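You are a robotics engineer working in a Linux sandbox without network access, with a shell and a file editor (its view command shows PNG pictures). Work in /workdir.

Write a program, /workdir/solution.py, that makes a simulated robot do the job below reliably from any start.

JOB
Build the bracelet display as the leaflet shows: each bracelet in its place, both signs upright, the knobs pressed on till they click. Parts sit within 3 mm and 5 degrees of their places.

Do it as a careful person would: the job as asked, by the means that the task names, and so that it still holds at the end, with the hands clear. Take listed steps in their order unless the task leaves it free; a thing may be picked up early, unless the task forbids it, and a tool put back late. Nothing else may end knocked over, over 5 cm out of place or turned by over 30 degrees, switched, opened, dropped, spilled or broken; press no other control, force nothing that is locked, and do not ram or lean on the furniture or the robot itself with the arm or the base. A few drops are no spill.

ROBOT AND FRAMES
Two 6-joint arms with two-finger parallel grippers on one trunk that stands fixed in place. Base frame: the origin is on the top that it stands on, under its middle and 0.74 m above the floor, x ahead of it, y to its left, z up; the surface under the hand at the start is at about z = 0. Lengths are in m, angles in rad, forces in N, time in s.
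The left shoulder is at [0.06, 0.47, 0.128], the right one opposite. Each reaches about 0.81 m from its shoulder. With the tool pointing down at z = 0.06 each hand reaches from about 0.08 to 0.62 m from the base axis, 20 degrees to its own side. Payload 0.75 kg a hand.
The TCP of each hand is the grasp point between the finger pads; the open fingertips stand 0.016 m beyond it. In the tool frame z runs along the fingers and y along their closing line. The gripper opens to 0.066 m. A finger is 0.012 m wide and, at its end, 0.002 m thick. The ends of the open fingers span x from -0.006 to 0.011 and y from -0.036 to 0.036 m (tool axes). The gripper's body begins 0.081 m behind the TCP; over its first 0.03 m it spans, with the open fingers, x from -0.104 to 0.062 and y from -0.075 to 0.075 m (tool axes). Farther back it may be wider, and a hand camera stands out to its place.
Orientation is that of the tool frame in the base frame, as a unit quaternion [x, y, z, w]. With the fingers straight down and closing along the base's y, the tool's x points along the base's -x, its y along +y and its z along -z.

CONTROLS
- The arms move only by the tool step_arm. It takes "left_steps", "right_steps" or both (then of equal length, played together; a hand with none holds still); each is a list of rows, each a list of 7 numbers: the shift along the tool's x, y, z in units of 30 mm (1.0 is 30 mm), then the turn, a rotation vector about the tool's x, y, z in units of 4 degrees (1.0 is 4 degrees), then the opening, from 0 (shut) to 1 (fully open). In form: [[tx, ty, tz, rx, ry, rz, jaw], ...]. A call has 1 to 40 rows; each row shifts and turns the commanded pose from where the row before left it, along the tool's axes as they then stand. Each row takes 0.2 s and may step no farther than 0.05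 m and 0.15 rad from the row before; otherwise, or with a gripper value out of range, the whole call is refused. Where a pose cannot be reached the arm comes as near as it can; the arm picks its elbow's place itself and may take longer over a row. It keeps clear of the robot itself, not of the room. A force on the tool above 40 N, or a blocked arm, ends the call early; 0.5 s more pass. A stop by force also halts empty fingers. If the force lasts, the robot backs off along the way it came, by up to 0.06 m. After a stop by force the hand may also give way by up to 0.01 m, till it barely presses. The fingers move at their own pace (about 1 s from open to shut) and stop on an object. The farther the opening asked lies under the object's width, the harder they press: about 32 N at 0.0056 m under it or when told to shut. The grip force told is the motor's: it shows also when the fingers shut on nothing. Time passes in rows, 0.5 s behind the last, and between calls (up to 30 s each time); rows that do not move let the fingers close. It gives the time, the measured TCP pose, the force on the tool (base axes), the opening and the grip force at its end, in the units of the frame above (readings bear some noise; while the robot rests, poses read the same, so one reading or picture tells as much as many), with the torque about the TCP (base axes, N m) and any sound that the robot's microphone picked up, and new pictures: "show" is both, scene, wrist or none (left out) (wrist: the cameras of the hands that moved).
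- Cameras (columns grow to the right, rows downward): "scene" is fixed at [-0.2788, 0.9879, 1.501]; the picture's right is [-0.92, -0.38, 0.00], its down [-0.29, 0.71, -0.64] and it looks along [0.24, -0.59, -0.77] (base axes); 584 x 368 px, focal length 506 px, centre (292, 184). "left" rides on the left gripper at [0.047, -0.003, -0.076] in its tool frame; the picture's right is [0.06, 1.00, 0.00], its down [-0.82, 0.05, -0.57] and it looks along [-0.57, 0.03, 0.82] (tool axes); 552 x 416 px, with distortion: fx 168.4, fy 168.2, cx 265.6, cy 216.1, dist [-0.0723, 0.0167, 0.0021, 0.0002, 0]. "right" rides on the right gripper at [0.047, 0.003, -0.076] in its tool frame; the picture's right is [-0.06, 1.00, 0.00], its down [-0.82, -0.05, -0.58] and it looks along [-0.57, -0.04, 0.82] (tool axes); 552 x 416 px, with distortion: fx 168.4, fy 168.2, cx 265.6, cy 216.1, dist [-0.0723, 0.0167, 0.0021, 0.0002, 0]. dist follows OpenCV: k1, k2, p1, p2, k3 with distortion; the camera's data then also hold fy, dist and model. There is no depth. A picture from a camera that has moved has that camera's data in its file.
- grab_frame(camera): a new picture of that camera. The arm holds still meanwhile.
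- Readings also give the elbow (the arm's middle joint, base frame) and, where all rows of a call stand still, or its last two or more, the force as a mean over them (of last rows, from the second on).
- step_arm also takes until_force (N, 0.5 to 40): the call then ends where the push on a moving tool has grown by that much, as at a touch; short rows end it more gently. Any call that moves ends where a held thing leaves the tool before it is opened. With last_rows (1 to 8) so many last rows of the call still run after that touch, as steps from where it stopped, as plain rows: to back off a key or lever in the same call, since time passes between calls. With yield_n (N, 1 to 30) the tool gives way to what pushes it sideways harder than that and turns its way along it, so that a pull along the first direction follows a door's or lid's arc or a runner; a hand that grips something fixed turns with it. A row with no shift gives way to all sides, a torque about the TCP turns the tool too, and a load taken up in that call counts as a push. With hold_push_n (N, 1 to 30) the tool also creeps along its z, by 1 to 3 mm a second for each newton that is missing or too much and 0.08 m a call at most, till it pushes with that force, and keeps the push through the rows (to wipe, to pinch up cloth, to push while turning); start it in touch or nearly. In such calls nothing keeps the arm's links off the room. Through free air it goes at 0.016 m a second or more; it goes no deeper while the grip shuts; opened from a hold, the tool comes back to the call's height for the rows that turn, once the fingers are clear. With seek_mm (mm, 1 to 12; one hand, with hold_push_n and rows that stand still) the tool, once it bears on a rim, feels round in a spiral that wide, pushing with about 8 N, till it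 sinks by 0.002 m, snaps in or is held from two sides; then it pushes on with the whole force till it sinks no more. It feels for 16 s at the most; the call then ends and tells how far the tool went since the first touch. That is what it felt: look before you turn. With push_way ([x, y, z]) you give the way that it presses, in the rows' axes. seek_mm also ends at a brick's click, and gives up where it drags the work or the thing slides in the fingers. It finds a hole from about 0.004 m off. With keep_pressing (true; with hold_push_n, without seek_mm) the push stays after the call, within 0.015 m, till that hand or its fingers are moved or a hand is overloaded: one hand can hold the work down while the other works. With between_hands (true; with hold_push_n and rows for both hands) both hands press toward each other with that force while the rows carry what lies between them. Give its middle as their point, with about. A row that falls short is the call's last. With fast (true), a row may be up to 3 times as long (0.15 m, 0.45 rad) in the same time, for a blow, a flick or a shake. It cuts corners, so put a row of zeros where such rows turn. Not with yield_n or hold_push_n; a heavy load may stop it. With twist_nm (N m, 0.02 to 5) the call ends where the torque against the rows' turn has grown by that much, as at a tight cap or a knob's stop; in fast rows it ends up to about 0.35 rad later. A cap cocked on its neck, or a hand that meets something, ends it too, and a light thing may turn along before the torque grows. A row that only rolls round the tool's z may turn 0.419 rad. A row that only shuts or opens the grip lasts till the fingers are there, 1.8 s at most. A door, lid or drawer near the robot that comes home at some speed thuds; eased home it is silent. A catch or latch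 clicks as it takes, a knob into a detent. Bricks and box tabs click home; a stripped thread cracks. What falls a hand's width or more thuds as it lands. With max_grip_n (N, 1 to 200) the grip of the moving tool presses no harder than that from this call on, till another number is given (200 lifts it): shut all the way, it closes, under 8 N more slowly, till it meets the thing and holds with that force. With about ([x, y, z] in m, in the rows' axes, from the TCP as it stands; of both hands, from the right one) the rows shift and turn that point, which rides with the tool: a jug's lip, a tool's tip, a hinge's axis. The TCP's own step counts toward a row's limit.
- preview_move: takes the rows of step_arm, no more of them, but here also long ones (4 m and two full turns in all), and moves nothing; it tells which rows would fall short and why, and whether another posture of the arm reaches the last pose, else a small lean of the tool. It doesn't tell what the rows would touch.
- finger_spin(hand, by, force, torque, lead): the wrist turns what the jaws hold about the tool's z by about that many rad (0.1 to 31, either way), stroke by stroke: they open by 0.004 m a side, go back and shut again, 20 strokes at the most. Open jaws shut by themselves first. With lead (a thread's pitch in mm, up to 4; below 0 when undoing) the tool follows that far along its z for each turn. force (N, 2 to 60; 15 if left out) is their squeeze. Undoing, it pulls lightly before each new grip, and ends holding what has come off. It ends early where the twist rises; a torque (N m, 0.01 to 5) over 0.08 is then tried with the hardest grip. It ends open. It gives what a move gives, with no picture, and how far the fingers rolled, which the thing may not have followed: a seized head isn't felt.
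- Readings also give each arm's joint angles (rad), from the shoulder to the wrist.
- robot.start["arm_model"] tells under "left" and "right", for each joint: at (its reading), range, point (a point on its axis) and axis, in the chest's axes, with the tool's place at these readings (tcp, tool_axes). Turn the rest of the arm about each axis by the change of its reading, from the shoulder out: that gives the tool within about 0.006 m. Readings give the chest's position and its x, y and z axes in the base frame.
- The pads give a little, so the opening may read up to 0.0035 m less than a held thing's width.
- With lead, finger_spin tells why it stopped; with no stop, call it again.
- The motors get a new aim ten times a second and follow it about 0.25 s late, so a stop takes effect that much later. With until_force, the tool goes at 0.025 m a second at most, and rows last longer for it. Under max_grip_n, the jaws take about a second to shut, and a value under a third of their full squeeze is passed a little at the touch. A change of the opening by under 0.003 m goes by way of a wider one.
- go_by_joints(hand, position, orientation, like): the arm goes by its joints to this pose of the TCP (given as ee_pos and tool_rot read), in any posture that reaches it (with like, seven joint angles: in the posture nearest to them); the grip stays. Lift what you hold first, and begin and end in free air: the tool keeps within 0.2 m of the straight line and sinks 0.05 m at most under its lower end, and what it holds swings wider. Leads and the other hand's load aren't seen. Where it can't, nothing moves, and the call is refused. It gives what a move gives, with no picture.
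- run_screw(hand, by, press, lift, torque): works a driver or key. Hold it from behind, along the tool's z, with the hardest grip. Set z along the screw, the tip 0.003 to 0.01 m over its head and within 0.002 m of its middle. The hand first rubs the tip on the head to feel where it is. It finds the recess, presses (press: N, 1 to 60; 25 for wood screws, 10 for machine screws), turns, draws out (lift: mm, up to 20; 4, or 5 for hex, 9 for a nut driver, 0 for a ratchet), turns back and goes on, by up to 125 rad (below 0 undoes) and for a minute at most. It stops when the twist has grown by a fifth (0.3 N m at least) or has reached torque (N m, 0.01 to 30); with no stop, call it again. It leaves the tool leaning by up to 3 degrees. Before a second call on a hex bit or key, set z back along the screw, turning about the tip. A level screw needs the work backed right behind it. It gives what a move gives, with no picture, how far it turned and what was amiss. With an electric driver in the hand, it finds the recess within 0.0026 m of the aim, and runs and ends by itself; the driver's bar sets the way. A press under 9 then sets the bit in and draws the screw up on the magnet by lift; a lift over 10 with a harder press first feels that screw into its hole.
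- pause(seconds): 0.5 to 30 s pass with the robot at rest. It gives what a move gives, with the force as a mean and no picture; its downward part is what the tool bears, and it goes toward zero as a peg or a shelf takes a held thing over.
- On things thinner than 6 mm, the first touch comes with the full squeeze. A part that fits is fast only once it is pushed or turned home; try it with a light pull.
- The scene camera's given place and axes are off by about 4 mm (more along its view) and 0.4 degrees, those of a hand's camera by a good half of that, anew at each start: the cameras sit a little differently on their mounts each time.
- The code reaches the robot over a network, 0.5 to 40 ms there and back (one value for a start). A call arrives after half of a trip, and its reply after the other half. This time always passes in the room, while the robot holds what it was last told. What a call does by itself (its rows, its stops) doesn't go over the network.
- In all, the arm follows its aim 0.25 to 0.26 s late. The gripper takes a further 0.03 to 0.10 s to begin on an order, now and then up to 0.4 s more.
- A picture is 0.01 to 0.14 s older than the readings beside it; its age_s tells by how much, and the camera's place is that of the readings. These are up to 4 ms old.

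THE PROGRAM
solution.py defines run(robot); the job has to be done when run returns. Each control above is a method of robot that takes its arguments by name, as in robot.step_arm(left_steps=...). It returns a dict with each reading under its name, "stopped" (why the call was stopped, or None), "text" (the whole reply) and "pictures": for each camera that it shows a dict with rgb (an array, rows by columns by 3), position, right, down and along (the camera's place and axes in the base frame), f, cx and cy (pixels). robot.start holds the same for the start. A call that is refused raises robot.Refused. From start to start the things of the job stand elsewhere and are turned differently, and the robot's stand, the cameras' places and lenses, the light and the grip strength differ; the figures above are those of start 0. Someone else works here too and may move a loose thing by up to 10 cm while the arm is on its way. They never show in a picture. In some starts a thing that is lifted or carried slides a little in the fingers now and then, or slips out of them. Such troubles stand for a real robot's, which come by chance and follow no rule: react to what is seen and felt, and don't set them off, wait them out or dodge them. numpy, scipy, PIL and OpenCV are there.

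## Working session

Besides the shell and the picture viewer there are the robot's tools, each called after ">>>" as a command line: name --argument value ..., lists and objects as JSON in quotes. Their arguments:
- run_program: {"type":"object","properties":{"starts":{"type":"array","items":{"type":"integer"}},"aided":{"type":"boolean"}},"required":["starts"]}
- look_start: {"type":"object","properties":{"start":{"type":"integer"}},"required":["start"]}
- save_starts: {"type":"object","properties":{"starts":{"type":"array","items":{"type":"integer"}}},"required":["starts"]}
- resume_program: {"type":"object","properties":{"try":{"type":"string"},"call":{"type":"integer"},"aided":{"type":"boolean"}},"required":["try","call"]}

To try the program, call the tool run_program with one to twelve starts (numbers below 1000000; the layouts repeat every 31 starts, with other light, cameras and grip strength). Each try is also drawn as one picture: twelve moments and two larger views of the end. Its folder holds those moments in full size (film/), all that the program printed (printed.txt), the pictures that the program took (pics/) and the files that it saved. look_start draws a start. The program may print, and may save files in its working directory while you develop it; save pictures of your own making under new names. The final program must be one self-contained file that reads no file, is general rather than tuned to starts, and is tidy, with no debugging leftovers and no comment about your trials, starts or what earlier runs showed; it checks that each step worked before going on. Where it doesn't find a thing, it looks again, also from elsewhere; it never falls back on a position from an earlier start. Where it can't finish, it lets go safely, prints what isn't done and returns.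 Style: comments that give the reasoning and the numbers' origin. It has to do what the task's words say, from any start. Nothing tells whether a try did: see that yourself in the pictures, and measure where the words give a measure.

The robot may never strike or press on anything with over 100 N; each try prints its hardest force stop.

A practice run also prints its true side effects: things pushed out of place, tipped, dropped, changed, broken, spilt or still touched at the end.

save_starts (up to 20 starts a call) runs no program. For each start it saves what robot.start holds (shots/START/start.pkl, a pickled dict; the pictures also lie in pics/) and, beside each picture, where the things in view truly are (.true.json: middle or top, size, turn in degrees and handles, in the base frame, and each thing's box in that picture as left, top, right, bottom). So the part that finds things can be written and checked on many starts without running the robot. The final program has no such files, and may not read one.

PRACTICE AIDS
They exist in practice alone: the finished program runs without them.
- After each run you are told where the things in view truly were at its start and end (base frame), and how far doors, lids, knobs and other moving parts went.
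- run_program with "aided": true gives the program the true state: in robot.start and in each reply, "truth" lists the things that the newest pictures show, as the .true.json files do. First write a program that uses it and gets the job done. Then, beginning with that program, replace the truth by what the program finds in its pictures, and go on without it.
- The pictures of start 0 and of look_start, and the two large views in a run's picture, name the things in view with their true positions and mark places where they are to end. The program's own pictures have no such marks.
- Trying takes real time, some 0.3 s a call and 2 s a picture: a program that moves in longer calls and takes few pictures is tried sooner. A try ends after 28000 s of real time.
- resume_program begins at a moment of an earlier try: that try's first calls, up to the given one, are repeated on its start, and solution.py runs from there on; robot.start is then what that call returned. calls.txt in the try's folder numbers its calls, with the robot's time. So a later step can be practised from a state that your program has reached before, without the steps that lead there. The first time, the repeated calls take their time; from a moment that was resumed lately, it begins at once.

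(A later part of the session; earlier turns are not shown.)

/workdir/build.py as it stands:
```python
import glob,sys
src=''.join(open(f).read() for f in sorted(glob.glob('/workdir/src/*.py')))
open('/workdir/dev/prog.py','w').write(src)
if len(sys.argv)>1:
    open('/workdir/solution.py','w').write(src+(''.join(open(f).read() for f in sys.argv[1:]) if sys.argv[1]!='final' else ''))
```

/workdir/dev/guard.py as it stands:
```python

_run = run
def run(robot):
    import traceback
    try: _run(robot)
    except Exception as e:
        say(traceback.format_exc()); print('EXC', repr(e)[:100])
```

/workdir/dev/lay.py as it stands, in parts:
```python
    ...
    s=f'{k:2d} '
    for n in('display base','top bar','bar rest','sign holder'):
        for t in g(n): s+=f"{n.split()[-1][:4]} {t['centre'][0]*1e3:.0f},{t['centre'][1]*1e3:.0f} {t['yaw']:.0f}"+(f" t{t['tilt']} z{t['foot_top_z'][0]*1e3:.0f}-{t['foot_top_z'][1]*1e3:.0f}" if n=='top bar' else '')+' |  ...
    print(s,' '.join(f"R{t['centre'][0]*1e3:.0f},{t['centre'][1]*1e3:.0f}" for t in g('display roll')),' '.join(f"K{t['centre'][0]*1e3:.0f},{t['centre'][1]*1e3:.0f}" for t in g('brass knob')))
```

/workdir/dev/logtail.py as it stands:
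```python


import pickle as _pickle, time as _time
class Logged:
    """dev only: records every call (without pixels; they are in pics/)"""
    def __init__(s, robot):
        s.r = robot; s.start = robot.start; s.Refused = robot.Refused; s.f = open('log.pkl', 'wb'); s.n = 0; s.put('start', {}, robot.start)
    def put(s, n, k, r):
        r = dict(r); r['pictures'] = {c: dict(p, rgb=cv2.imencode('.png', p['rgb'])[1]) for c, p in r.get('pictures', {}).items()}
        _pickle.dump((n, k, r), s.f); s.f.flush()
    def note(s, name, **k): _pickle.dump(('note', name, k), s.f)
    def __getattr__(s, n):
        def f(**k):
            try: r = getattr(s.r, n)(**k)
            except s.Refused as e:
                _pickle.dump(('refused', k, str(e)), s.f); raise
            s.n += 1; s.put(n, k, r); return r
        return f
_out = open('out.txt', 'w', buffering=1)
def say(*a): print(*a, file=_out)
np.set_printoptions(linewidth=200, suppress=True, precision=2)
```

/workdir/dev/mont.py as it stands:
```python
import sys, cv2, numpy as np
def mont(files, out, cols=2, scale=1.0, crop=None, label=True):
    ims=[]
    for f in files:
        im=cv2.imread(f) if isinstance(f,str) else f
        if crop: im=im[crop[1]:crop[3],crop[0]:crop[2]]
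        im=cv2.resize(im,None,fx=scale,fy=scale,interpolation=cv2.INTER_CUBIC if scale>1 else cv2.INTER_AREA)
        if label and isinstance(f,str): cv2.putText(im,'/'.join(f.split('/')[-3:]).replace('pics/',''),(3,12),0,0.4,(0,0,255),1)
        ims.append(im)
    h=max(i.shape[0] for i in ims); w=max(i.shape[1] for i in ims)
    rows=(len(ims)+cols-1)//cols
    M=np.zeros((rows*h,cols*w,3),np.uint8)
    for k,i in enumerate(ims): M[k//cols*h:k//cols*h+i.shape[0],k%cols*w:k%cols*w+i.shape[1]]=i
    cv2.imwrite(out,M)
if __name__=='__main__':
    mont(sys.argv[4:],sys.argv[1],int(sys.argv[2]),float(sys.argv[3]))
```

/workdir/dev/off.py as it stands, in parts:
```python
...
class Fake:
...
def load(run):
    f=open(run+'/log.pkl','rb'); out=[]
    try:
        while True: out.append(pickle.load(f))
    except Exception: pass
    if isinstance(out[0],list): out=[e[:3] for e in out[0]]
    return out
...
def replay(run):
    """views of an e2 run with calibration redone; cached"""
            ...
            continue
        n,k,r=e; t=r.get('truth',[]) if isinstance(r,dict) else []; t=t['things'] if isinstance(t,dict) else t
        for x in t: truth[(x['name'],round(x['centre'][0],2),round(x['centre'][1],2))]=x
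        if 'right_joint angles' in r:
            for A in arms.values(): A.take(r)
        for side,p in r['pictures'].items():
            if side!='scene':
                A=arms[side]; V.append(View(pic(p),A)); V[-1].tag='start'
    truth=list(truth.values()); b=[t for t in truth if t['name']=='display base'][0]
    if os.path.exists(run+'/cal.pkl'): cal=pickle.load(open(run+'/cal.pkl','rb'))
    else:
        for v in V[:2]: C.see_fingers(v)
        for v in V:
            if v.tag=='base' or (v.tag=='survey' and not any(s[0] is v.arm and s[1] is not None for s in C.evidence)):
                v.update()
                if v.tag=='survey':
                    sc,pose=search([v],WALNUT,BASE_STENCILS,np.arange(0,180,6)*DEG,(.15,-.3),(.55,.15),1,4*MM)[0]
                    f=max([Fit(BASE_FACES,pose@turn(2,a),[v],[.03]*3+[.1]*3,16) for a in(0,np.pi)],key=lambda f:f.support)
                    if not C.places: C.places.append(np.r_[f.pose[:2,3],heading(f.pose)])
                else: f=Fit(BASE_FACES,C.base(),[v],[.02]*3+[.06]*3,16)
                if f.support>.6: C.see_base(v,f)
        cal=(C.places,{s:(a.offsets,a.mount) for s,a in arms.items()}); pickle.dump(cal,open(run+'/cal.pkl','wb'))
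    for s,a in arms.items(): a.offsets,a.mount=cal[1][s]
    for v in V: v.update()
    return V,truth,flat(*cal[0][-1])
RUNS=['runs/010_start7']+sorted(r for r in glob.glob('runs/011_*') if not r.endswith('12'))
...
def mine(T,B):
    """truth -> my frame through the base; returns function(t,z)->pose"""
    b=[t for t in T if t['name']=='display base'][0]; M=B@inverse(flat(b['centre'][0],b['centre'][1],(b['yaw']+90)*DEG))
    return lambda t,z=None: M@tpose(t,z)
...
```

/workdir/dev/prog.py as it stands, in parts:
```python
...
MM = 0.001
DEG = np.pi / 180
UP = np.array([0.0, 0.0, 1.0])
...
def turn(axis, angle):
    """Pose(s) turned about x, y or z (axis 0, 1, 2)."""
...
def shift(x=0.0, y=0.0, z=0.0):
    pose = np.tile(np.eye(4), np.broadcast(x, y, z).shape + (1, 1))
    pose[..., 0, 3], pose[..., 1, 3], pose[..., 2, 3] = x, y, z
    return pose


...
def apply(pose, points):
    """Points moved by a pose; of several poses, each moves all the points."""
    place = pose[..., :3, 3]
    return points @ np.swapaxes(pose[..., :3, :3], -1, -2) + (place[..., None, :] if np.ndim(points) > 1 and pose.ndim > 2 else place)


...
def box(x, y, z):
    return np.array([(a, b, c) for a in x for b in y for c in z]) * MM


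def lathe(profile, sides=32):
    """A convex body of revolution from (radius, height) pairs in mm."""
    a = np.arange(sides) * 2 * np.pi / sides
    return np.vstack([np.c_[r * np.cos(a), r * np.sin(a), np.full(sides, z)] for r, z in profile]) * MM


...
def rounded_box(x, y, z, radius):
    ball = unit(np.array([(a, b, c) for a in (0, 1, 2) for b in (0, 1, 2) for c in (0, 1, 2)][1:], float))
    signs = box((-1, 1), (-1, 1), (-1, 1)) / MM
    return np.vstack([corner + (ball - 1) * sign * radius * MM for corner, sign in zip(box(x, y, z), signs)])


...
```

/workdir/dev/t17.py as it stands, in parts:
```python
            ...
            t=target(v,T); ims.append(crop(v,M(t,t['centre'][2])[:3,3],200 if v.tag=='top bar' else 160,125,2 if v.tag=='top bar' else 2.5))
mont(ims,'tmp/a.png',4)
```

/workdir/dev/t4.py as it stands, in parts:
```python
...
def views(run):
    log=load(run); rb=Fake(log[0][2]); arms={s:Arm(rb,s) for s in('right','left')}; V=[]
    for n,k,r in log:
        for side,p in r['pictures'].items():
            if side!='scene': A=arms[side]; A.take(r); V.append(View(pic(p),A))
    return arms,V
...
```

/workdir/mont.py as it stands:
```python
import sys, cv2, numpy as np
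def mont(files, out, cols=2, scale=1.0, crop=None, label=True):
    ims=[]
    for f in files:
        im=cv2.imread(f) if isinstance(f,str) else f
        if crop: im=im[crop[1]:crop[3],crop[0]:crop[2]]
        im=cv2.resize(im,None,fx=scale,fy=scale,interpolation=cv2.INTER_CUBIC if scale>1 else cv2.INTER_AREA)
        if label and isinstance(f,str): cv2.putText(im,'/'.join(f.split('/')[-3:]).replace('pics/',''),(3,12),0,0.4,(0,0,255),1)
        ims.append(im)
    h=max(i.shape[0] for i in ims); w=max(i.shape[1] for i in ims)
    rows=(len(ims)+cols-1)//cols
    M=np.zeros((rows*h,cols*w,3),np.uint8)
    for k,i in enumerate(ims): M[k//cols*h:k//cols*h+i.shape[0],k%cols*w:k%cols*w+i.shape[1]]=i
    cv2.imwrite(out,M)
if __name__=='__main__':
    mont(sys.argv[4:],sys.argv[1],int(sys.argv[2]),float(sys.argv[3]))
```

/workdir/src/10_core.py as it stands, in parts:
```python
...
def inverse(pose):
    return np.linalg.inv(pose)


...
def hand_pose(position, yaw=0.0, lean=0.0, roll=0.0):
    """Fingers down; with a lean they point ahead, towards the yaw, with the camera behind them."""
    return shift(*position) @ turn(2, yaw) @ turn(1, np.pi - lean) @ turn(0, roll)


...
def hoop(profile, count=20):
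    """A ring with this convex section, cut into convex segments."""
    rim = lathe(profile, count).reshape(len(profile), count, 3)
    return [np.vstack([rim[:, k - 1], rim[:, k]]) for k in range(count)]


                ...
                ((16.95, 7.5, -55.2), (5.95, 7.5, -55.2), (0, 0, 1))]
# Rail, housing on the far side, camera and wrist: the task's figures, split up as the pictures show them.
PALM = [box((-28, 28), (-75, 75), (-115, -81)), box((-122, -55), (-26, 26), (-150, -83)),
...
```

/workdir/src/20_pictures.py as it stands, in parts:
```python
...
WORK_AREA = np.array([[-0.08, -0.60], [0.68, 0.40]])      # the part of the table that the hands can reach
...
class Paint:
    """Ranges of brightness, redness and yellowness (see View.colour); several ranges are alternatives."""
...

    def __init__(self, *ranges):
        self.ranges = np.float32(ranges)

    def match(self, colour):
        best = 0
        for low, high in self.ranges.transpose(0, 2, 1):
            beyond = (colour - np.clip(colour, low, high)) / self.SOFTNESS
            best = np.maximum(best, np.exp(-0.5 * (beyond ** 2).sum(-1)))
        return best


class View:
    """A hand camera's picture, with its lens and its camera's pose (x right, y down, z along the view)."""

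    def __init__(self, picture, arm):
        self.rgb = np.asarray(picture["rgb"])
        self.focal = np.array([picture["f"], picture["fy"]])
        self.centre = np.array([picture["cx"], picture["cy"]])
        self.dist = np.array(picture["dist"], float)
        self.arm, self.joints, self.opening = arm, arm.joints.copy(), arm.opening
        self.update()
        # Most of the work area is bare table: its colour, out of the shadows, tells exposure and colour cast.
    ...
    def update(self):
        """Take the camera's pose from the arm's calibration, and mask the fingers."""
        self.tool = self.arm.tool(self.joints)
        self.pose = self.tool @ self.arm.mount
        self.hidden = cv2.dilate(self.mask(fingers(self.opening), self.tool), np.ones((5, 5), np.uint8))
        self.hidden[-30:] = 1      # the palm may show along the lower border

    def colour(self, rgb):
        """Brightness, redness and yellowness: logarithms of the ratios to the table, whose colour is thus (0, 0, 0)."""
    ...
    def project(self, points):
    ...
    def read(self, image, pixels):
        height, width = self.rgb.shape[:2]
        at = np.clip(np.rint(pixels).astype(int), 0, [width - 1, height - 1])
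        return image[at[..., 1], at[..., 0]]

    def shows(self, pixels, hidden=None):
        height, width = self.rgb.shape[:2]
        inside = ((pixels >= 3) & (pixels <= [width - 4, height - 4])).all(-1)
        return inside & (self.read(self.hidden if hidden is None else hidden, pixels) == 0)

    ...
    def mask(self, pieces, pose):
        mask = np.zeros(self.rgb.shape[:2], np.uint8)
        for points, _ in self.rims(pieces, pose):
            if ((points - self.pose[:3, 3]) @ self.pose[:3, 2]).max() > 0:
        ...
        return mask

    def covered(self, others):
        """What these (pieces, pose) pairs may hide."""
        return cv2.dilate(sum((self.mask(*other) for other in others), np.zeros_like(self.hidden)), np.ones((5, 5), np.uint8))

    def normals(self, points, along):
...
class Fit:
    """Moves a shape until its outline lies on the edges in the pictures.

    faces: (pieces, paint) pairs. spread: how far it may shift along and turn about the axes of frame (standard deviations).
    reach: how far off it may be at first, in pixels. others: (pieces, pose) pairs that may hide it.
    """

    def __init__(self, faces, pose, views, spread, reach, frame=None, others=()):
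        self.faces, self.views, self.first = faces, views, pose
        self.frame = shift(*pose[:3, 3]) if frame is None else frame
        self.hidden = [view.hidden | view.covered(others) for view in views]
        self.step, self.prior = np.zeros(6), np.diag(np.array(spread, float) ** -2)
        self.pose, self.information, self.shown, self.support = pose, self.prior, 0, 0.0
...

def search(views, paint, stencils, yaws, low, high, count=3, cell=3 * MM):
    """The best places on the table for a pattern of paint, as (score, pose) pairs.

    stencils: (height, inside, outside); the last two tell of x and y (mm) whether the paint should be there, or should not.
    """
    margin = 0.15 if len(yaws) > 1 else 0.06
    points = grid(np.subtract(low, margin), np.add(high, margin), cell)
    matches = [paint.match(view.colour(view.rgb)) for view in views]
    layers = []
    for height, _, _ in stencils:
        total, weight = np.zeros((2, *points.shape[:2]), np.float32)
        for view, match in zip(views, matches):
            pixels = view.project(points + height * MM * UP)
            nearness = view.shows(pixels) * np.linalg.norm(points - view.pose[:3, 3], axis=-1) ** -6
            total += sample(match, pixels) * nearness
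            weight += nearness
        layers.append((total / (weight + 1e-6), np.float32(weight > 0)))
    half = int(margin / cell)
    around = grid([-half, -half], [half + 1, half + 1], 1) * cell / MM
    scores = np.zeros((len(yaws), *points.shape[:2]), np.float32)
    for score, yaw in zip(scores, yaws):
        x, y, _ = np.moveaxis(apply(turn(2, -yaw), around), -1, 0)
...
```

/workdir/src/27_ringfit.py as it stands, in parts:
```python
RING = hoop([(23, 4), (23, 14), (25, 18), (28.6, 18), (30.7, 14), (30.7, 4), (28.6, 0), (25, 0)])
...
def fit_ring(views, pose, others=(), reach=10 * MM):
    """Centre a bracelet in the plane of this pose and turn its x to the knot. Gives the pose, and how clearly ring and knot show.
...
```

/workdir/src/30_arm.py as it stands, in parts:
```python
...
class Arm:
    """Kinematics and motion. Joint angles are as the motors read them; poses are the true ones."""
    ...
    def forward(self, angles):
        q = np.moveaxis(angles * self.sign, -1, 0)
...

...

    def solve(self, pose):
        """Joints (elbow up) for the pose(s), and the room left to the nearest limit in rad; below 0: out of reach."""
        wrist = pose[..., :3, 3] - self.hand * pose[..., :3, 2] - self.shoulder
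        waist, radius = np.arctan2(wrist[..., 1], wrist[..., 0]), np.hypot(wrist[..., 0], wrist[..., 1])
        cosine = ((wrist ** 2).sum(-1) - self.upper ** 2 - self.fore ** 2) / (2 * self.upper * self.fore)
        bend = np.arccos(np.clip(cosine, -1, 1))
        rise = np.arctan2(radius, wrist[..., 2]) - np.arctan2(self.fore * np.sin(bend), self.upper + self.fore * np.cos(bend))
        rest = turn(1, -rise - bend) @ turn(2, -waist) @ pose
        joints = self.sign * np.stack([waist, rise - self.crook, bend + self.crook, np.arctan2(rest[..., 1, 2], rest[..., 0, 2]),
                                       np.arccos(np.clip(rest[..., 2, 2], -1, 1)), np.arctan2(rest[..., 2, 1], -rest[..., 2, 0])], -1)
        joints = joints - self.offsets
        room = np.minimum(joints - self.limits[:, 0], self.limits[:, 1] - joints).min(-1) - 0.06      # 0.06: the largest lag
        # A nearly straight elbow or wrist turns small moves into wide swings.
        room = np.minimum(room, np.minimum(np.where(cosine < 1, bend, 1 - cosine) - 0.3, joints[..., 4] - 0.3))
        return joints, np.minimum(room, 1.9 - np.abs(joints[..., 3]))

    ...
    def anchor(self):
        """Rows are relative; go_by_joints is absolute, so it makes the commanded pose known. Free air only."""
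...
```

```bash
cd /workdir; python3 - <<'E'
s=open('src/20_pictures.py').read()
s=s.replace('''    def __init__(self, *ranges):
        self.ranges = np.float32(ranges)
''','''    def __init__(self, *ranges, rough=False):
        self.ranges, self.rough = np.float32(ranges), rough
''')
s=s.replace('''        return best


class View:''','''        return best

    def map(self, view):
        """How well each pixel matches. Braided cord is rough: its brightness varies by 4 % or more, the table's by 1 %."""
        colour = view.colour(view.rgb)
        if not self.rough:
            return self.match(colour)
        smooth = cv2.GaussianBlur(colour, (0, 0), 1.5)
        roughness = cv2.GaussianBlur(np.abs(colour - smooth)[..., 0], (0, 0), 1.2)
        return self.match(smooth) * np.clip(roughness / 0.02 - 0.75, 0, 1)


class View:''')
s=s.replace('''def search(views, paint, stencils, yaws, low, high, count=3, cell=3 * MM):''','''def search(views, paint, stencils, yaws, low, high, others=(), count=3, cell=3 * MM):''')
s=s.replace('''    matches = [paint.match(view.colour(view.rgb)) for view in views]
''','''    matches = [paint.map(view) for view in views]
    hidden = [view.hidden | view.covered(others) for view in views]
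''')
s=s.replace('''        for view, match in zip(views, matches):
            pixels = view.project(points + height * MM * UP)
            nearness = view.shows(pixels) *''','''        for view, match, covered in zip(views, matches, hidden):
            pixels = view.project(points + height * MM * UP)
            nearness = view.shows(pixels, covered) *''')
open('src/20_pictures.py','w').write(s)
E
git init -q 2>/dev/null; mv src/27_ringfit.py src/22_ringfit.py
cat > src/25_parts.py <<'E'


# ------------------------------------------------------------------ the parts (mm; measured in pictures)

WALNUT = Paint([(-1.7, -0.55), (0.07, 0.45), (-0.08, 0.4)])
BEECH = Paint([(-0.9, -0.1), (0.12, 0.35), (0.25, 0.6)])
BRASS = Paint([(-1.3, -0.2), (0.12, 0.3), (0.65, 1.5)])
BLACK = Paint([(-3, -1.0), (-0.15, 0.1), (-0.3, 0.1)])
CREAM = Paint([(-0.8, 0.4), (0.0, 0.15), (0.02, 0.25)])
TABLE = Paint([(-0.5, 0.5), (-0.06, 0.06), (-0.12, 0.1)])
CORDS = {"purple": Paint([(-1.8, -0.5), (0.12, 0.4), (-0.8, -0.33)]), "teal": Paint([(-1.8, -0.6), (-1.1, -0.35), (-0.7, -0.2)]),
         "pink": Paint([(-1.3, -0.2), (0.45, 0.9), (-0.12, 0.06)]), "yellow": Paint([(-1.5, -0.4), (0.05, 0.2), (0.6, 1.5)]),
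         "grey": Paint([(-1.2, -0.6), (-0.09, 0), (-0.2, -0.03)], rough=True),
         "white": Paint([(-0.4, 0.1), (-0.06, 0.02), (-0.1, 0.02)], rough=True)}


def rectangle(length, width, band=0, middle=0):
    """A stencil's area: a rectangle, or a band round it."""
    def area(x, y):
        beyond = np.maximum(np.abs(x - middle) - length / 2, np.abs(y) - width / 2)
        return (beyond > 0) & (beyond < band) if band else beyond < 0
    return area


def annuli(*bounds):
    return lambda x, y: np.any([(np.hypot(x, y) >= inner) & (np.hypot(x, y) < outer) for inner, outer in bounds], axis=0)


def block(length, width, low, high, x=0, y=0):
    """A solid for keeping clear: middle, half sides, radius of the corners, bottom and top."""
    return np.array([x, y, length / 2, width / 2, 0, low, high]) * MM


def post(radius, low, high, x=0, y=0):
    return np.array([x, y, 0, 0, radius, low, high]) * MM


class Thing:
    """Something on the table. Its origin is the middle of its underside; its pose is None while it is not known."""

    yaws = [0.0]       # at which its stencils are tried
    spread = [10 * MM, 10 * MM, 0.7 * MM, 0.004, 0.004, 0.15]
    enough = 0.6       # the least support with which it counts as seen

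    def __init__(self, name):
        self.name, self.pose = name, None

    @property
    def pieces(self):
        return [piece for pieces, _ in self.faces for piece in pieces]

    def guesses(self, pose):
        """The ways it may lie where the stencils have found it."""
        return [pose]

    def measure(self, views, pose, others, reach, spread=None):
        """The pose within the reach (m) that fits the pictures best, and its support."""
        distance = min(np.linalg.norm(view.pose[:3, 3] - pose[:3, 3]) for view in views)
        fit = Fit(self.faces, pose, views, self.spread if spread is None else spread,
                  min(16, reach * views[0].focal[0] / distance), others=others)
        return fit.pose, fit.support * min(1, fit.shown / 15)


class Base(Thing):
    """x points to its back; the price slot is at its front."""

    PEGS = [shift(14 * MM, side * 62 * MM, 20 * MM) for side in (1, -1)]      # left and right, as seen from the front
    paint = WALNUT
    faces = [([rounded_box((-60, 60), (-115, 115), (0.4, 20.1), 3.5)], WALNUT)] + [
        ([apply(peg, lathe([(6, 0), (6, 22), (4.5, 24)], 16))], BEECH) for peg in PEGS]
    stencils, yaws = [(15, rectangle(112, 222), rectangle(130, 240, 20))], np.arange(0, 180, 6) * DEG
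    solids = [block(120, 230, 0, 20), block(14, 59, 0, 31, x=-44.5), post(6, 0, 44, 14, 62), post(6, 0, 44, 14, -62)]

    def guesses(self, pose):
        return [pose, pose @ turn(2, np.pi)]


class Leaflet(Thing):
    """The tent card, leaning back by 26 degrees. Its origin lies under its dark print of the display from above."""

    paint = WALNUT
    faces = [([apply(turn(1, 26 * DEG), box((0, 0.1), (-65.5, 65.5), (13, 81)))], WALNUT)]
    stencils = [(z, rectangle(6, 125, middle=0.49 * z), lambda x, y, z=z: (np.abs(x - 0.49 * z) < 4) & (np.abs(np.abs(y) - 80) < 10))
                for z in (18, 30, 67)] + [(z, lambda x, y: x > np.inf, rectangle(6, 125, middle=0.49 * z)) for z in (3, 82)]
    yaws = np.arange(-30, 31, 6) * DEG
    solids = [block(193 - 0.49 * z, 420, 0, z + 10, x=96.5 + 0.245 * z, y=103) for z in range(0, 265, 15)]


class Holder(Thing):
    """The stand in which the two signs come, 30 mm to either side of its middle."""

    SLOTS = {"header sign": shift(0, 30 * MM, 10 * MM), "price sign": shift(0, -30 * MM, 10 * MM)}
    paint = Paint([(-1.3, -0.4), (0.08, 0.3), (0.05, 0.4)])
    faces = [([box((-42, 42), (-45, 45), (0, 7))], paint), ([box((-35, 35), (28.5, 31.5), (10, 60))], BLACK)]
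    stencils, yaws = [(7, rectangle(78, 84), rectangle(92, 98, 15))], np.arange(0, 180, 10) * DEG
    solids = [block(84, 90, 0, 19)]
    enough = 0.45

    def guesses(self, pose):
        return [pose @ turn(2, k * np.pi / 2) for k in range(4)]


class Roll(Thing):
    paint = BEECH
    faces = [([lathe([(18, 0), (18, 69), (12.3, 76)]), lathe([(4.9, 76), (4.9, 86.3)], 16),
               lathe([(3.4, 86), (3.4, 95), (1.5, 97)], 16)], BEECH)]
    stencils = [(z, annuli((0, 15)), annuli((24, 36))) for z in (10, 35, 60)]
    solids = [post(18, 0, 75), post(5, 0, 97)]


class Knob(Thing):
    paint = BRASS
    faces = [([lathe([(10.7, 0), (10.7, 14), (8.5, 18), (6.3, 21)])], BRASS)]
    stencils = [(10, annuli((0, 9)), annuli((17, 26)))]
    solids = [post(11, 0, 21)]
    enough = 0.7


class Bracelet(Thing):
    """x points to its knot."""

    stencils = [(9, annuli((24, 30)), annuli((0, 14), (40, 48)))]
    solids = [post(32, 0, 18), post(6, 3, 15, x=33)]

    def __init__(self, colour):
        super().__init__(colour + " bracelet")
        self.paint = CORDS[colour]
        self.faces = [(RING, self.paint)]

    def measure(self, views, pose, others, reach, spread=None):
        pose, clearness, _ = fit_ring(views, pose, others, reach)
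        circle = apply(pose, lathe([(27, 9), (27, 15)], 60))
        matches = [view.read(self.paint.map(view), pixels[view.shows(pixels)]) for view in views for pixels in [view.project(circle)]]
        return pose, clearness * np.mean(np.concatenate(matches + [[0]]))


class Bar(Thing):
    """x runs along it; its rails, which take the header sign, are on top."""

    paint = WALNUT
    faces = [([rounded_box((-82.5, 82.5), (-14.2, 14.2), (0, 7.8), 1), box((-39, 39), (-6.7, 6.7), (7, 18.7))], WALNUT)]
    stencils, yaws = [(12, rectangle(156, 22), rectangle(175, 40, 12))], np.arange(0, 180, 4) * DEG
    solids = [block(165, 28.4, 0, 8), block(78, 13.4, 0, 19)]
    spread = [10 * MM] * 3 + [0.15] * 3

    def guesses(self, pose):
        """It may lie flat, or lean on its rest along its length or across."""
        return [pose @ shift(z=7 * MM) @ turn(0, roll * DEG) @ turn(1, pitch * DEG)
                for roll, pitch in ((0, 0), (0, 10), (0, -10), (30, 0), (-30, 0))]


class Sign(Thing):
    """It stands upright, with x along its width. Both of its sides are printed."""

    def __init__(self, name, width, height, paint):
        super().__init__(name)
        self.paint, self.height = paint, height * MM
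        self.faces = [([box((-width / 2, width / 2), (-1.5, 1.5), (0, height))], paint)]
        self.solids = [block(width, 3, 0, height)]
E
cat > dev/t19.py <<'E'
from off import *
def nearest(views,pose,count=3):
    S=[v for v in views if v.shows(v.project(pose[:3,3]+[0,0,.01]))]
    return sorted(S,key=lambda v:np.linalg.norm(v.pose[:3,3]-pose[:3,3]))[:count]
for r in RUNS:
    V,T,B=replay(r); M=mine(T,B); S=[v for v in V if v.tag=='survey']
    things=[Base('display base'),Leaflet('leaflet'),Holder('sign holder'),Bar('top bar'),Roll('display roll'),Roll('display roll')]+[Bracelet(c) for c in CORDS]+[Knob('brass knob'),Knob('brass knob')]
    known=[]; s=r[-7:]; t0=time.time()
    for th in things:
        res=[]
        for sc,p in search(S,th.paint,th.stencils,th.yaws,*WORK_AREA,known,3):
            vs=nearest(S,p)
            if vs and sc>.1: res.append((sc,)+max((th.measure(vs,g,known,.012) for g in th.guesses(p)),key=lambda x:x[1]))
        res.sort(key=lambda x:-x[2])
        if not res: s+=f' {th.name} NONE'; continue
        th.pose=res[0][1]; known.append((th.pieces,th.pose))
        c=apply(th.pose,np.array([.0965,.103,0]) if th.name=='leaflet' else np.array([0,0,.0095 if th.name=='top bar' else 0]))
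        e=min(np.linalg.norm((M(t)[:3,3]-c)[:2]) for t in T if t['name']==th.name)
        s+=f" | {type(th).__name__[:3]} {e*1e3:.0f} "+','.join(f'{a*100:.0f}/{q*100:.0f}' for a,_,q in res[:2])
    print(s,f'{time.time()-t0:.0f}s')
E
sed -i 's/BASE_FACES/Base.faces/g; s/BASE_STENCILS/Base.stencils/g' dev/off.py; sed -i 's/(.55,.15),1,4\*MM/(.55,.15),(),1,4*MM/' dev/off.py; python3 build.py; python3 dev/t19.py
```

```text
_start7 | Bas 0 86/86,73/46 | Lea 4 31/70,56/69 | Hol 4 78/88,59/42 | Bar 2 82/79,66/61 | Rol 3 73/100,82/95 | Rol 2 54/96,82/95 | Bra 3 94/91,15/3 | Bra 5 89/89,14/3 | Bra 4 95/91,15/2 | Bra 4 89/82,13/2 | Bra 4 96/96,38/18 | Bra 5 97/94,59/39 | Kno 0 88/97,78/73 | Kno 2 78/73,16/22 36s
start10 | Bas 0 78/93,66/61 | Lea 2 57/98,28/64 | Hol 2 81/70,63/45 | Bar 2 91/99,78/91 | Rol 3 87/95,81/89 | Rol 2 81/89,53/86 | Bra 1 92/96,14/2 | Bra 4 91/95,16/2 | Bra 5 97/91,16/3 | Bra 2 94/79,15/4 | Bra 6 95/96,40/25 | Bra 2 95/84,56/23 | Kno 2 72/78,82/75 | Kno 2 82/75 37s
start17 | Bas 0 89/97,77/54 | Lea 3 57/91,30/57 | Hol 1 82/81,60/44 | Bar 1 77/81,68/77 | Rol 1 59/97,80/97 | Rol 1 80/97,58/97 | Bra 3 99/96,17/3 | Bra 3 97/93,16/3 | Bra 3 95/86,15/4 | Bra 3 91/97,16/2 | Bra 3 97/96,41/16 | Bra 3 93/93,46/40 | Kno 0 87/99,86/90 | Kno 0 86/90 36s
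start22 | Bas 0 91/95,79/52 | Lea 3 37/92,57/88 | Hol 2 78/76,59/45 | Bar 1 79/92,71/85 | Rol 1 81/98,80/89 | Rol 1 80/89,53/89 | Bra 3 95/91,16/4 | Bra 4 91/79,22/7 | Bra 3 93/91,16/3 | Bra 4 89/80,15/3 | Bra 3 93/92,52/26 | Bra 3 89/85,53/22 | Kno 2 89/92,83/88 | Kno 1 83/88 43s
start27 | Bas 1 90/92,75/59 | Lea 2 58/77,37/60 | Hol 2 74/74,56/51 | Bar 2 81/98,71/92 | Rol 2 75/89,77/83 | Rol 1 77/83,44/30 | Bra 3 92/71,14/2 | Bra 2 95/88,15/3 | Bra 5 92/89,16/2 | Bra 3 89/80,15/2 | Bra 7 93/95,38/50 | Bra 3 87/94,70/27 | Kno 0 95/97,26/81 | Kno 2 26/81,82/62 39s
_start3 | Bas 0 89/91,73/55 | Lea 2 35/97,57/96 | Hol 2 71/76,56/42 | Bar 2 76/74,62/53 | Rol 1 79/88,79/87 | Rol 1 79/87,37/34 | Bra 1 98/93,20/4 | Bra 3 88/82,17/3 | Bra 3 95/97 | Bra 3 90/82,23/5 | Bra 1 94/93,61/29 | Bra 3 92/86,59/33 | Kno 2 90/95,86/77 | Kno 2 86/77,21/16 38s
start30 | Bas 0 87/92,75/50 | Lea 3 56/68,29/68 | Hol 0 81/74,60/43 | Bar 1 78/79,67/57 | Rol 0 82/95,48/94 | Rol 1 73/91,48/50 | Bra 3 94/97,14/4 | Bra 3 92/90,15/3 | Bra 3 96/94,17/4 | Bra 3 88/82,19/4 | Bra 1 89/93,51/32 | Bra 4 91/87,45/23 | Kno 1 81/100,88/97 | Kno 1 88/97,14/33 45s
```

```bash
cd /workdir; sed 's/for r in RUNS:/for r in RUNS[4:5]:/' dev/t19.py > dev/t19b.py; cd dev; cd ..; python3 -m cProfile -s cumtime dev/t19b.py | head -32 | cut -c1-150 | tail -24
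cat > dev/t20.py <<'E'
from off import *
ims=[]
for r in (RUNS[4],RUNS[0]):
    V,T,B=replay(r); S=[v for v in V if v.tag=='survey']
    ims+=[S[3].rgb[:260,:,::-1],S[4].rgb[:260,:,::-1],S[5].rgb[:260,:,::-1]]
mont(ims,'tmp/a.png',3)
E
python3 dev/t20.py
```

```text
       14    1.945    0.139   30.718    2.194 prog.py:330(search)
2246/1254    0.009    0.000   25.398    0.020 {built-in method builtins.max}
      106    0.001    0.000   25.387    0.240 t19b.py:13(<genexpr>)
     1616    0.548    0.000   21.634    0.013 prog.py:238(mask)
    14914    3.477    0.000   19.476    0.001 prog.py:216(rims)
       18    0.004    0.000   16.759    0.931 prog.py:555(measure)
      222    0.010    0.000   15.913    0.072 prog.py:245(covered)
      222    0.154    0.001   15.822    0.071 {built-in method builtins.sum}
     1465    0.015    0.000   15.668    0.011 prog.py:247(<genexpr>)
       18    0.331    0.018   15.281    0.849 prog.py:371(fit_ring)
      727   11.774    0.016   11.774    0.016 {filter2D}
       47    0.001    0.000    8.627    0.184 prog.py:481(measure)
       47    0.016    0.000    8.619    0.183 prog.py:286(__init__)
    13725    6.227    0.000    6.936    0.001 prog.py:195(project)
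       71    0.013    0.000    5.439    0.077 __init__.py:1(<module>)
      188    0.206    0.001    5.077    0.027 prog.py:301(improve)
    25468    1.592    0.000    4.694    0.000 numeric.py:1556(cross)
      125    0.092    0.001    4.224    0.034 prog.py:157(map)
   110017    4.159    0.000    4.159    0.000 {method 'reduce' of 'numpy.ufunc' objects}
    77933    1.548    0.000    3.387    0.000 _linalg.py:2623(norm)
      685    1.054    0.002    2.988    0.004 prog.py:150(match)
    58207    0.181    0.000    2.935    0.000 fromnumeric.py:51(_wrapfunc)
    50772    2.201    0.000    2.878    0.000 _index_tricks_impl.py:344(__getitem__)
    77984    0.771    0.000    2.838    0.000 numeric.py:1482(moveaxis)
```

View /workdir/tmp/a.png

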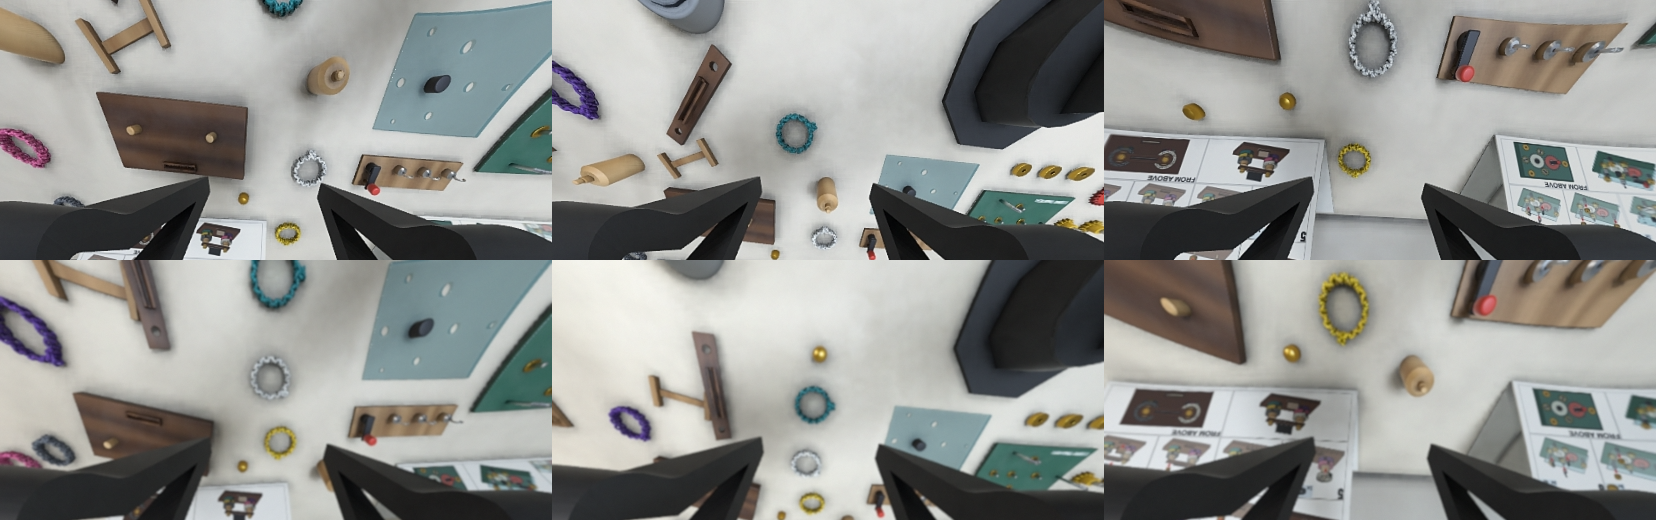

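```bash
cd /workdir; python3 - <<'E'
s=open('src/20_pictures.py').read()
s=s.replace('''        self.hidden[-30:] = 1      # the palm may show along the lower border
''','''        self.hidden[-30:] = 1      # the palm may show along the lower border
        self.covers = {}
''')
s=s.replace('''        """What these (pieces, pose) pairs may hide."""
        return cv2.dilate(sum((self.mask(*other) for other in others), np.zeros_like(self.hidden)), np.ones((5, 5), np.uint8))
''','''        """The pixels that the fingers or these things may take up."""
        for thing in others:
            if self.covers.get(thing, [None])[0] is not thing.pose:
                self.covers[thing] = thing.pose, np.packbits(self.mask(thing.hull(), thing.pose))
        bits = np.bitwise_or.reduce([self.covers[thing][1] for thing in others] + [np.zeros(self.hidden.size // 8, np.uint8)])
        return self.hidden | cv2.dilate(np.unpackbits(bits).reshape(self.hidden.shape), np.ones((5, 5), np.uint8))
''')
s=s.replace('view.hidden | view.covered(others)','view.covered(others)').replace("others: (pieces, pose) pairs that may hide it.","others: things that may hide it.")
open('src/20_pictures.py','w').write(s)
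s=open('src/22_ringfit.py').read().replace('view.hidden | view.covered(others)','view.covered(others)'); open('src/22_ringfit.py','w').write(s)
s=open('src/25_parts.py').read()
a=s.index('def block('); b=s.index('class Thing:')
s=s[:a]+'''class Solid:
    """A block or a round post to keep clear of, as it stands in its thing's axes."""

    def __init__(self, low, high, length=0, width=0, radius=0, x=0, y=0, lean=0):
        self.pose = turn(1, lean) @ shift(x * MM, y * MM, (low + high) / 2 * MM)
        self.half, self.radius = np.array([length, width, high - low]) / 2 * MM, radius * MM
        ends = (low - high) / 2, (high - low) / 2
        self.hull = apply(self.pose, lathe([(radius, z) for z in ends], 12) if radius else
                          box((-length / 2, length / 2), (-width / 2, width / 2), ends))

    def distance(self, pose, points):
        beyond = np.abs(apply(inverse(pose @ self.pose), points)) - self.half
        x, y, z = beyond[..., 0], beyond[..., 1], beyond[..., 2]
        side = np.hypot(np.maximum(x, 0), np.maximum(y, 0)) + np.minimum(np.maximum(x, y), 0) - self.radius
        return np.hypot(np.maximum(side, 0), np.maximum(z, 0)) + np.minimum(np.maximum(side, z), 0)

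    def balls(self):
        """Balls (x, y, z, radius) that fill it, well enough."""
        half = self.half + [self.radius, self.radius, 0]
        radius = max(half.min(), 6 * MM)
        axes = [np.linspace(-reach, reach, int(np.ceil(1.3 * reach / radius)) + 1) for reach in np.maximum(half - radius, 0)]
        centres = apply(self.pose, np.array(list(itertools.product(*axes))))
        return np.c_[centres, np.full(len(centres), radius)]


'''+s[b:]
s=s.replace('''    @property
    def pieces(self):
        return [piece for pieces, _ in self.faces for piece in pieces]
''','''    def hull(self):
        return [solid.hull for solid in self.solids]
''')
s=s.replace("[block(120, 230, 0, 20), block(14, 59, 0, 31, x=-44.5), post(6, 0, 44, 14, 62), post(6, 0, 44, 14, -62)]","[Solid(0, 20, 120, 230), Solid(0, 31, 14, 59, x=-44.5)] + [Solid(0, 44, radius=6, x=14, y=y) for y in (62, -62)]")
s=s.replace("[block(193 - 0.49 * z, 420, 0, z + 10, x=96.5 + 0.245 * z, y=103) for z in range(0, 265, 15)]","[Solid(0, 297, 60, 420, x=30, y=103, lean=26 * DEG), Solid(0, 150, 100, 420, x=143, y=103)]")
s=s.replace("[block(84, 90, 0, 19)]","[Solid(0, 19, 84, 90)]").replace("[post(18, 0, 75), post(5, 0, 97)]","[Solid(0, 75, radius=18), Solid(0, 97, radius=5)]")
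s=s.replace("[post(11, 0, 21)]","[Solid(0, 21, radius=11)]").replace("[post(32, 0, 18), post(6, 3, 15, x=33)]","[Solid(0, 18, radius=32), Solid(3, 15, radius=6, x=33)]")
s=s.replace("[block(165, 28.4, 0, 8), block(78, 13.4, 0, 19)]","[Solid(0, 8, 165, 28.4), Solid(0, 19, 78, 13.4)]").replace("[block(width, 3, 0, height)]","[Solid(0, height, width, 3)]")
s=s.replace('''    faces = [([rounded_box((-82.5, 82.5), (-14.2, 14.2), (0, 7.8), 1), box((-39, 39), (-6.7, 6.7), (7, 18.7))], WALNUT)]
''','''    faces = [([box((-82.5, 82.5), y, (0, 7.7)) for y in ((-14.1, -6), (6, 14.1))] + [box((-39, 39), (-6.7, 6.7), (7, 18.7))]
              + [box(x, (-7, 7), (0, 7.7)) for x in ((-82.5, -68), (-56, 56), (68, 82.5))]
              + [piece + [x * MM, 0, 0] for x in (-62, 62) for piece in hoop([(5.5, 0), (5.5, 7.7), (9, 7.7), (9, 0)], 10)], WALNUT)]
''')
open('src/25_parts.py','w').write(s)
s=open('src/10_core.py').read()
a=s.index('# Rail, housing'); b=s.index('TIP =')
s=s[:a]+'''# Balls (x, y, z, radius) round a finger; and round the rail, the housing on the far side, the camera and the wrist,
# which are the task's figures, split up as the pictures show them.
FINGER_BALLS = np.array([(3.7, 1.5, 12, 4), (3, 4, 3, 6.5), (1.5, 7, -8, 9), (0, 10, -21, 13), (-2, 14, -37, 18), (0, 17, -62, 23)]) * MM
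PALM_BALLS = np.array([(x, y, -98, 20) for x in (-12, 12) for y in (-58, -29, 0, 29, 58)] + [(48, 0, -88, 19), (45, 0, -115, 22)]
                      + [(x, 0, z, 32) for x in (-95, -62) for z in (-110, -130)] + [(0, 0, z, 42) for z in (-130, -165, -200)]) * MM
'''+s[b:]
s+='''

def moved(pose, balls):
    centres = apply(pose, balls[:, :3])
    return np.concatenate([centres, np.broadcast_to(balls[:, 3:], centres.shape[:-1] + (1,))], -1)
'''
open('src/10_core.py','w').write(s)
s=open('src/30_arm.py').read()
s=s.replace('''    def solve(self, pose):''','''    def balls(self, joints, opening, load=None):
        """Balls round the hand with its load (given in tool axes), and round the forearm and the upper arm."""
        finger = FINGER_BALLS + [0, opening / 2, 0, 0]
        tool = self.tool(joints)
        hand = moved(tool, np.vstack([finger, finger * [1, -1, 1, 1], PALM_BALLS] + ([] if load is None else [load])))
        elbow = apply(shift(*self.shoulder) @ turn(2, self.sign[0] * joints[..., 0]) @ turn(1, joints[..., 1] + self.crook), self.upper * UP)
        wrist = apply(tool, -self.hand * UP)
        links = [np.insert(a + share * (b - a), 3, 0.04, -1) for a, b in ((wrist, elbow), (elbow, self.shoulder)) for share in (0.2, 0.4, 0.6, 0.8, 1)]
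        return hand, np.stack(links[:5], -2), np.stack(links[5:], -2)

    def solve(self, pose):''')
open('src/30_arm.py','w').write(s)
E
python3 build.py
cat > dev/e3.py <<'E'
def run(robot):
    import pickle
    R=Arm(robot,'right'); R.anchor(); rng=np.random.default_rng(0); out=[]
    cur=R.forward(R.command)
    while len(out)<420:
        k=len(out)
        if k<300: r=rng.uniform(.08,.24); a=rng.uniform(-.3,2.0); p=R.shoulder+[r*np.cos(a),r*np.sin(a),0]; p[2]=rng.uniform(.02,.16)
        else: r=rng.uniform(.05,.18); a=rng.uniform(-2,.5); p=np.array([r*np.cos(a),r*np.sin(a),rng.uniform(.02,.16)])
        T=hand_pose(p,rng.uniform(-3.14,3.14),rng.uniform(-.2,.6)); q,room=R.solve(T)
        if room<0: continue
        ps=R.forward(np.linspace(R.command,q+[0,0,0,0,0,0],2)); mid=R.forward((R.command+q)/2+[0,-.3,0,0,0,0]); ps=np.array([ps[0],mid,ps[1]])
        st=inverse(ps[:-1])@ps[1:]; rows=np.c_[st[:,:3,3]/.03,Rotation.from_matrix(st[:,:3,:3]).as_rotvec()/(4*DEG),[1,1]].tolist()
        try: t=robot.preview_move(right_steps=rows)['text']
        except robot.Refused as e: t='REFUSED '+str(e)
        out.append((q,t))
    pickle.dump(out,open('prev.pkl','wb'))
E
python3 build.py dev/logtail.py dev/e3.py dev/guard.py
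```

```text
(no output)
```

>>> run_program --starts '[0]'

```text
start 0: the program ran to its end; ended at 10 s after 421 calls; force stops 0; side effects: none; picture: runs/012_start0/film.png
truly, at the start (base frame, m): display base middle [0.36, -0.08, 0.022], turned -90.0 degrees; display roll middle [0.28, 0.149, 0.049], turned 65.0 degrees; display roll middle [0.48, -0.207, 0.049], turned -15.0 degrees; purple bracelet middle [0.018, -0.137, 0.009], turned -16.0 degrees; teal bracelet middle [0.471, 0.236, 0.009], turned -14.0 degrees; pink bracelet middle [0.482, -0.449, 0.009], turned 26.0 degrees; yellow bracelet middle [0.455, 0.115, 0.009], turned -117.0 degrees; white bracelet middle [0.174, 0.138, 0.009], turned -90.0 degrees; grey bracelet middle [0.36, -0.272, 0.009], turned 23.0 degrees; top bar middle [0.2, -0.119, 0.019], turned 149.0 degrees; header sign middle [0.211, -0.382, 0.035], turned -115.0 degrees; price sign middle [0.156, -0.357, 0.03], turned -115.0 degrees; brass knob middle [0.354, 0.223, 0.011], turned -119.0 degrees; brass knob middle [0.237, 0.022, 0.011], turned 61.0 degrees; bar rest middle [0.193, -0.1, 0.006], turned -78.0 degrees; hand crank middle [0.404, 0.32, 0.031], turned -180.0 degrees
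truly, at the end (base frame, m): display base middle [0.36, -0.08, 0.022], turned -90.0 degrees; display roll middle [0.28, 0.149, 0.049], turned 65.0 degrees; display roll middle [0.48, -0.207, 0.049], turned -15.0 degrees; purple bracelet middle [0.018, -0.137, 0.009], turned -16.0 degrees; teal bracelet middle [0.471, 0.236, 0.009], turned -14.0 degrees; pink bracelet middle [0.482, -0.449, 0.009], turned 26.0 degrees; yellow bracelet middle [0.455, 0.115, 0.009], turned -117.0 degrees; white bracelet middle [0.174, 0.138, 0.009], turned -90.0 degrees; grey bracelet middle [0.36, -0.272, 0.009], turned 23.0 degrees; top bar middle [0.2, -0.119, 0.019], turned 149.0 degrees; header sign middle [0.211, -0.382, 0.035], turned -115.0 degrees; price sign middle [0.156, -0.357, 0.03], turned -115.0 degrees; brass knob middle [0.354, 0.223, 0.011], turned -119.0 degrees; brass knob middle [0.237, 0.022, 0.011], turned 61.0 degrees; bar rest middle [0.193, -0.1, 0.006], turned -78.0 degrees; hand crank middle [0.404, 0.32, 0.031], turned -180.0 degrees
```

```bash
cd /workdir; cat > dev/t21.py <<'E'
from off import *
import re,collections
out=pickle.load(open('runs/012_start0/prev.pkl','rb')); A=Arm(Fake(load(RUNS[0])[0][2]),'right')
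print(collections.Counter(re.sub(r'[-\d.]+','#',t)[:170] for q,t in out).most_common(4))
q=np.array([o[0] for o in out]); bad=np.array(['row 2' in o[1] for o in out]); b1=np.array(['row 1' in o[1] for o in out]); print(bad.sum(),b1.sum())
hand,fore,up=A.balls(q,.066)
s=A.shoulder
def gap(sol,x,y): return (sol.distance(shift(x,y),hand[...,:3])-hand[...,3]).min(1)
g1=gap(Solid(0,20,radius=100),*s[:2]); g2=gap(Solid(0,170,radius=60),*s[:2]); g3=(np.linalg.norm(hand[:,:,None,:3]-up[:,None,1:,:3],axis=-1)-hand[:,:,None,3]-.04).min((1,2))
g4=np.minimum(gap(Solid(0,50,radius=52),0,0),gap(Solid(0,100,radius=32),0,0)); g5=gap(Solid(0,900,radius=17),0,0)
for name,g,sel in (('own',np.minimum(np.minimum(g1,g2),g3),slice(0,300)),('pole',np.minimum(g4,g5),slice(300,None))):
    for lo in np.arange(-.04,.08,.01):
        m=(g[sel]>=lo)&(g[sel]<lo+.01); print(f'{lo*1e3:.0f}:{bad[sel][m].sum()}/{m.sum()}',end=' ')
    print(name,bad[sel][g[sel]>.08].sum())
i=[k for k in np.argsort(-np.minimum(np.minimum(g1,g2),g3)) if bad[k] and k<300][:6]
for k in i: print(q[k],g1[k]*1e3//1,g2[k]*1e3//1,g3[k]*1e3//1,out[k][1][-120:])
E
python3 dev/t21.py
```

```text
[('every row is in reach', 313), ("right hand would fall short: row # (row #: the arm would meet the robot's body; short by # m and # rad; no clear posture reaches the last pose from here)", 67), ("right hand would fall short: row # (row #: the arm would meet the robot's body; short by # m and # rad; no clear posture reaches the last pose from here; it does with the", 34), ("right hand would fall short: row # (row #: the arm would meet the robot's body; short by # m and # rad; another posture of the arm reaches the last pose)", 6)]
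107 0
-40:7/7 -30:14/16 -20:14/19 -10:12/17 0:9/21 10:5/23 20:4/19 30:1/16 40:1/29 50:0/24 60:0/22 70:0/26 own 0
-40:4/7 -30:13/16 -20:7/14 -10:1/6 0:0/14 10:0/9 20:1/11 30:0/11 40:0/4 50:0/4 60:0/7 70:0/6 pole 0
[ 0.39 -0.36  2.49  0.21  1.38 -2.68] 54.0 44.0 59.0 osture reaches the last pose from here; it does with the tool turned by [-0.384, -0.314, 0.157] rad about the base axes)
[ 0.31 -0.43  2.64  0.37  1.01 -1.93] 40.0 30.0 51.0  posture reaches the last pose from here; it does with the tool turned by [-0.244, 0.07, 0.052] rad about the base axes)
[ 0.92 -0.43  2.53 -0.13  1.45  2.88] 55.0 31.0 29.0 posture reaches the last pose from here; it does with the tool turned by [0.471, 0.192, -0.157] rad about the base axes)
[ 1.64 -0.25  2.52  0.24  1.33 -2.76] 29.0 35.0 49.0 : the arm would meet the robot's body; short by 0.035 m and 0.297 rad; no clear posture reaches the last pose from here)
[ 0.78 -0.46  2.61  0.16  1.08  0.97] 33.0 25.0 50.0  posture reaches the last pose from here; it does with the tool turned by [-0.244, 0.07, 0.035] rad about the base axes)
[ 1.37 -0.53  2.56 -0.24  1.32  2.36] 57.0 21.0 42.0 osture reaches the last pose from here; it does with the tool turned by [-0.157, 0.192, -0.087] rad about the base axes)
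```

```bash
cd /workdir; cat >> dev/t21.py <<'E'
rng=np.random.default_rng(0); best=[]
for it in range(1500):
    p=rng.uniform([90,10,50,60,40,140,0.0],[135,60,110,140,100,220,.04])
    g=np.minimum.reduce([gap(Solid(0,p[1],radius=p[0]),*s[:2]),gap(Solid(0,p[3],radius=p[2]),*s[:2]),gap(Solid(0,p[5],radius=p[4]),*s[:2]),g3-p[6]])[:300]
    m=g[bad[:300]].max(); best.append((((g<=m)&~bad[:300]).sum(),m,p))
best.sort(key=lambda x:x[0])
for b in best[:5]: print(b[0],round(b[1]*1e3),b[2])
g=np.minimum(g4,g5); k=[k for k in range(300,420) if bad[k] and g[k]>-.01]; print([(g[i].round(3),A.tool(q[i])[:3,3]) for i in k])
E
python3 dev/t21.py | tail -6
```

```text
17 10 [113.47  47.94 100.58  84.    44.39 161.05   0.02]
17 3 [ 98.95  27.48 108.2   92.5   58.27 157.09   0.02]
18 19 [105.08  42.34  96.53  71.3   45.07 159.01   0.01]
18 2 [128.23  59.   106.93  94.33  48.42 170.37   0.02]
19 4 [127.6   11.33 108.73  85.1   53.68 181.48   0.  ]
[(np.float64(-0.008), array([0.1 , 0.03, 0.03])), (np.float64(0.021), array([-0.01, -0.12,  0.03]))]
```

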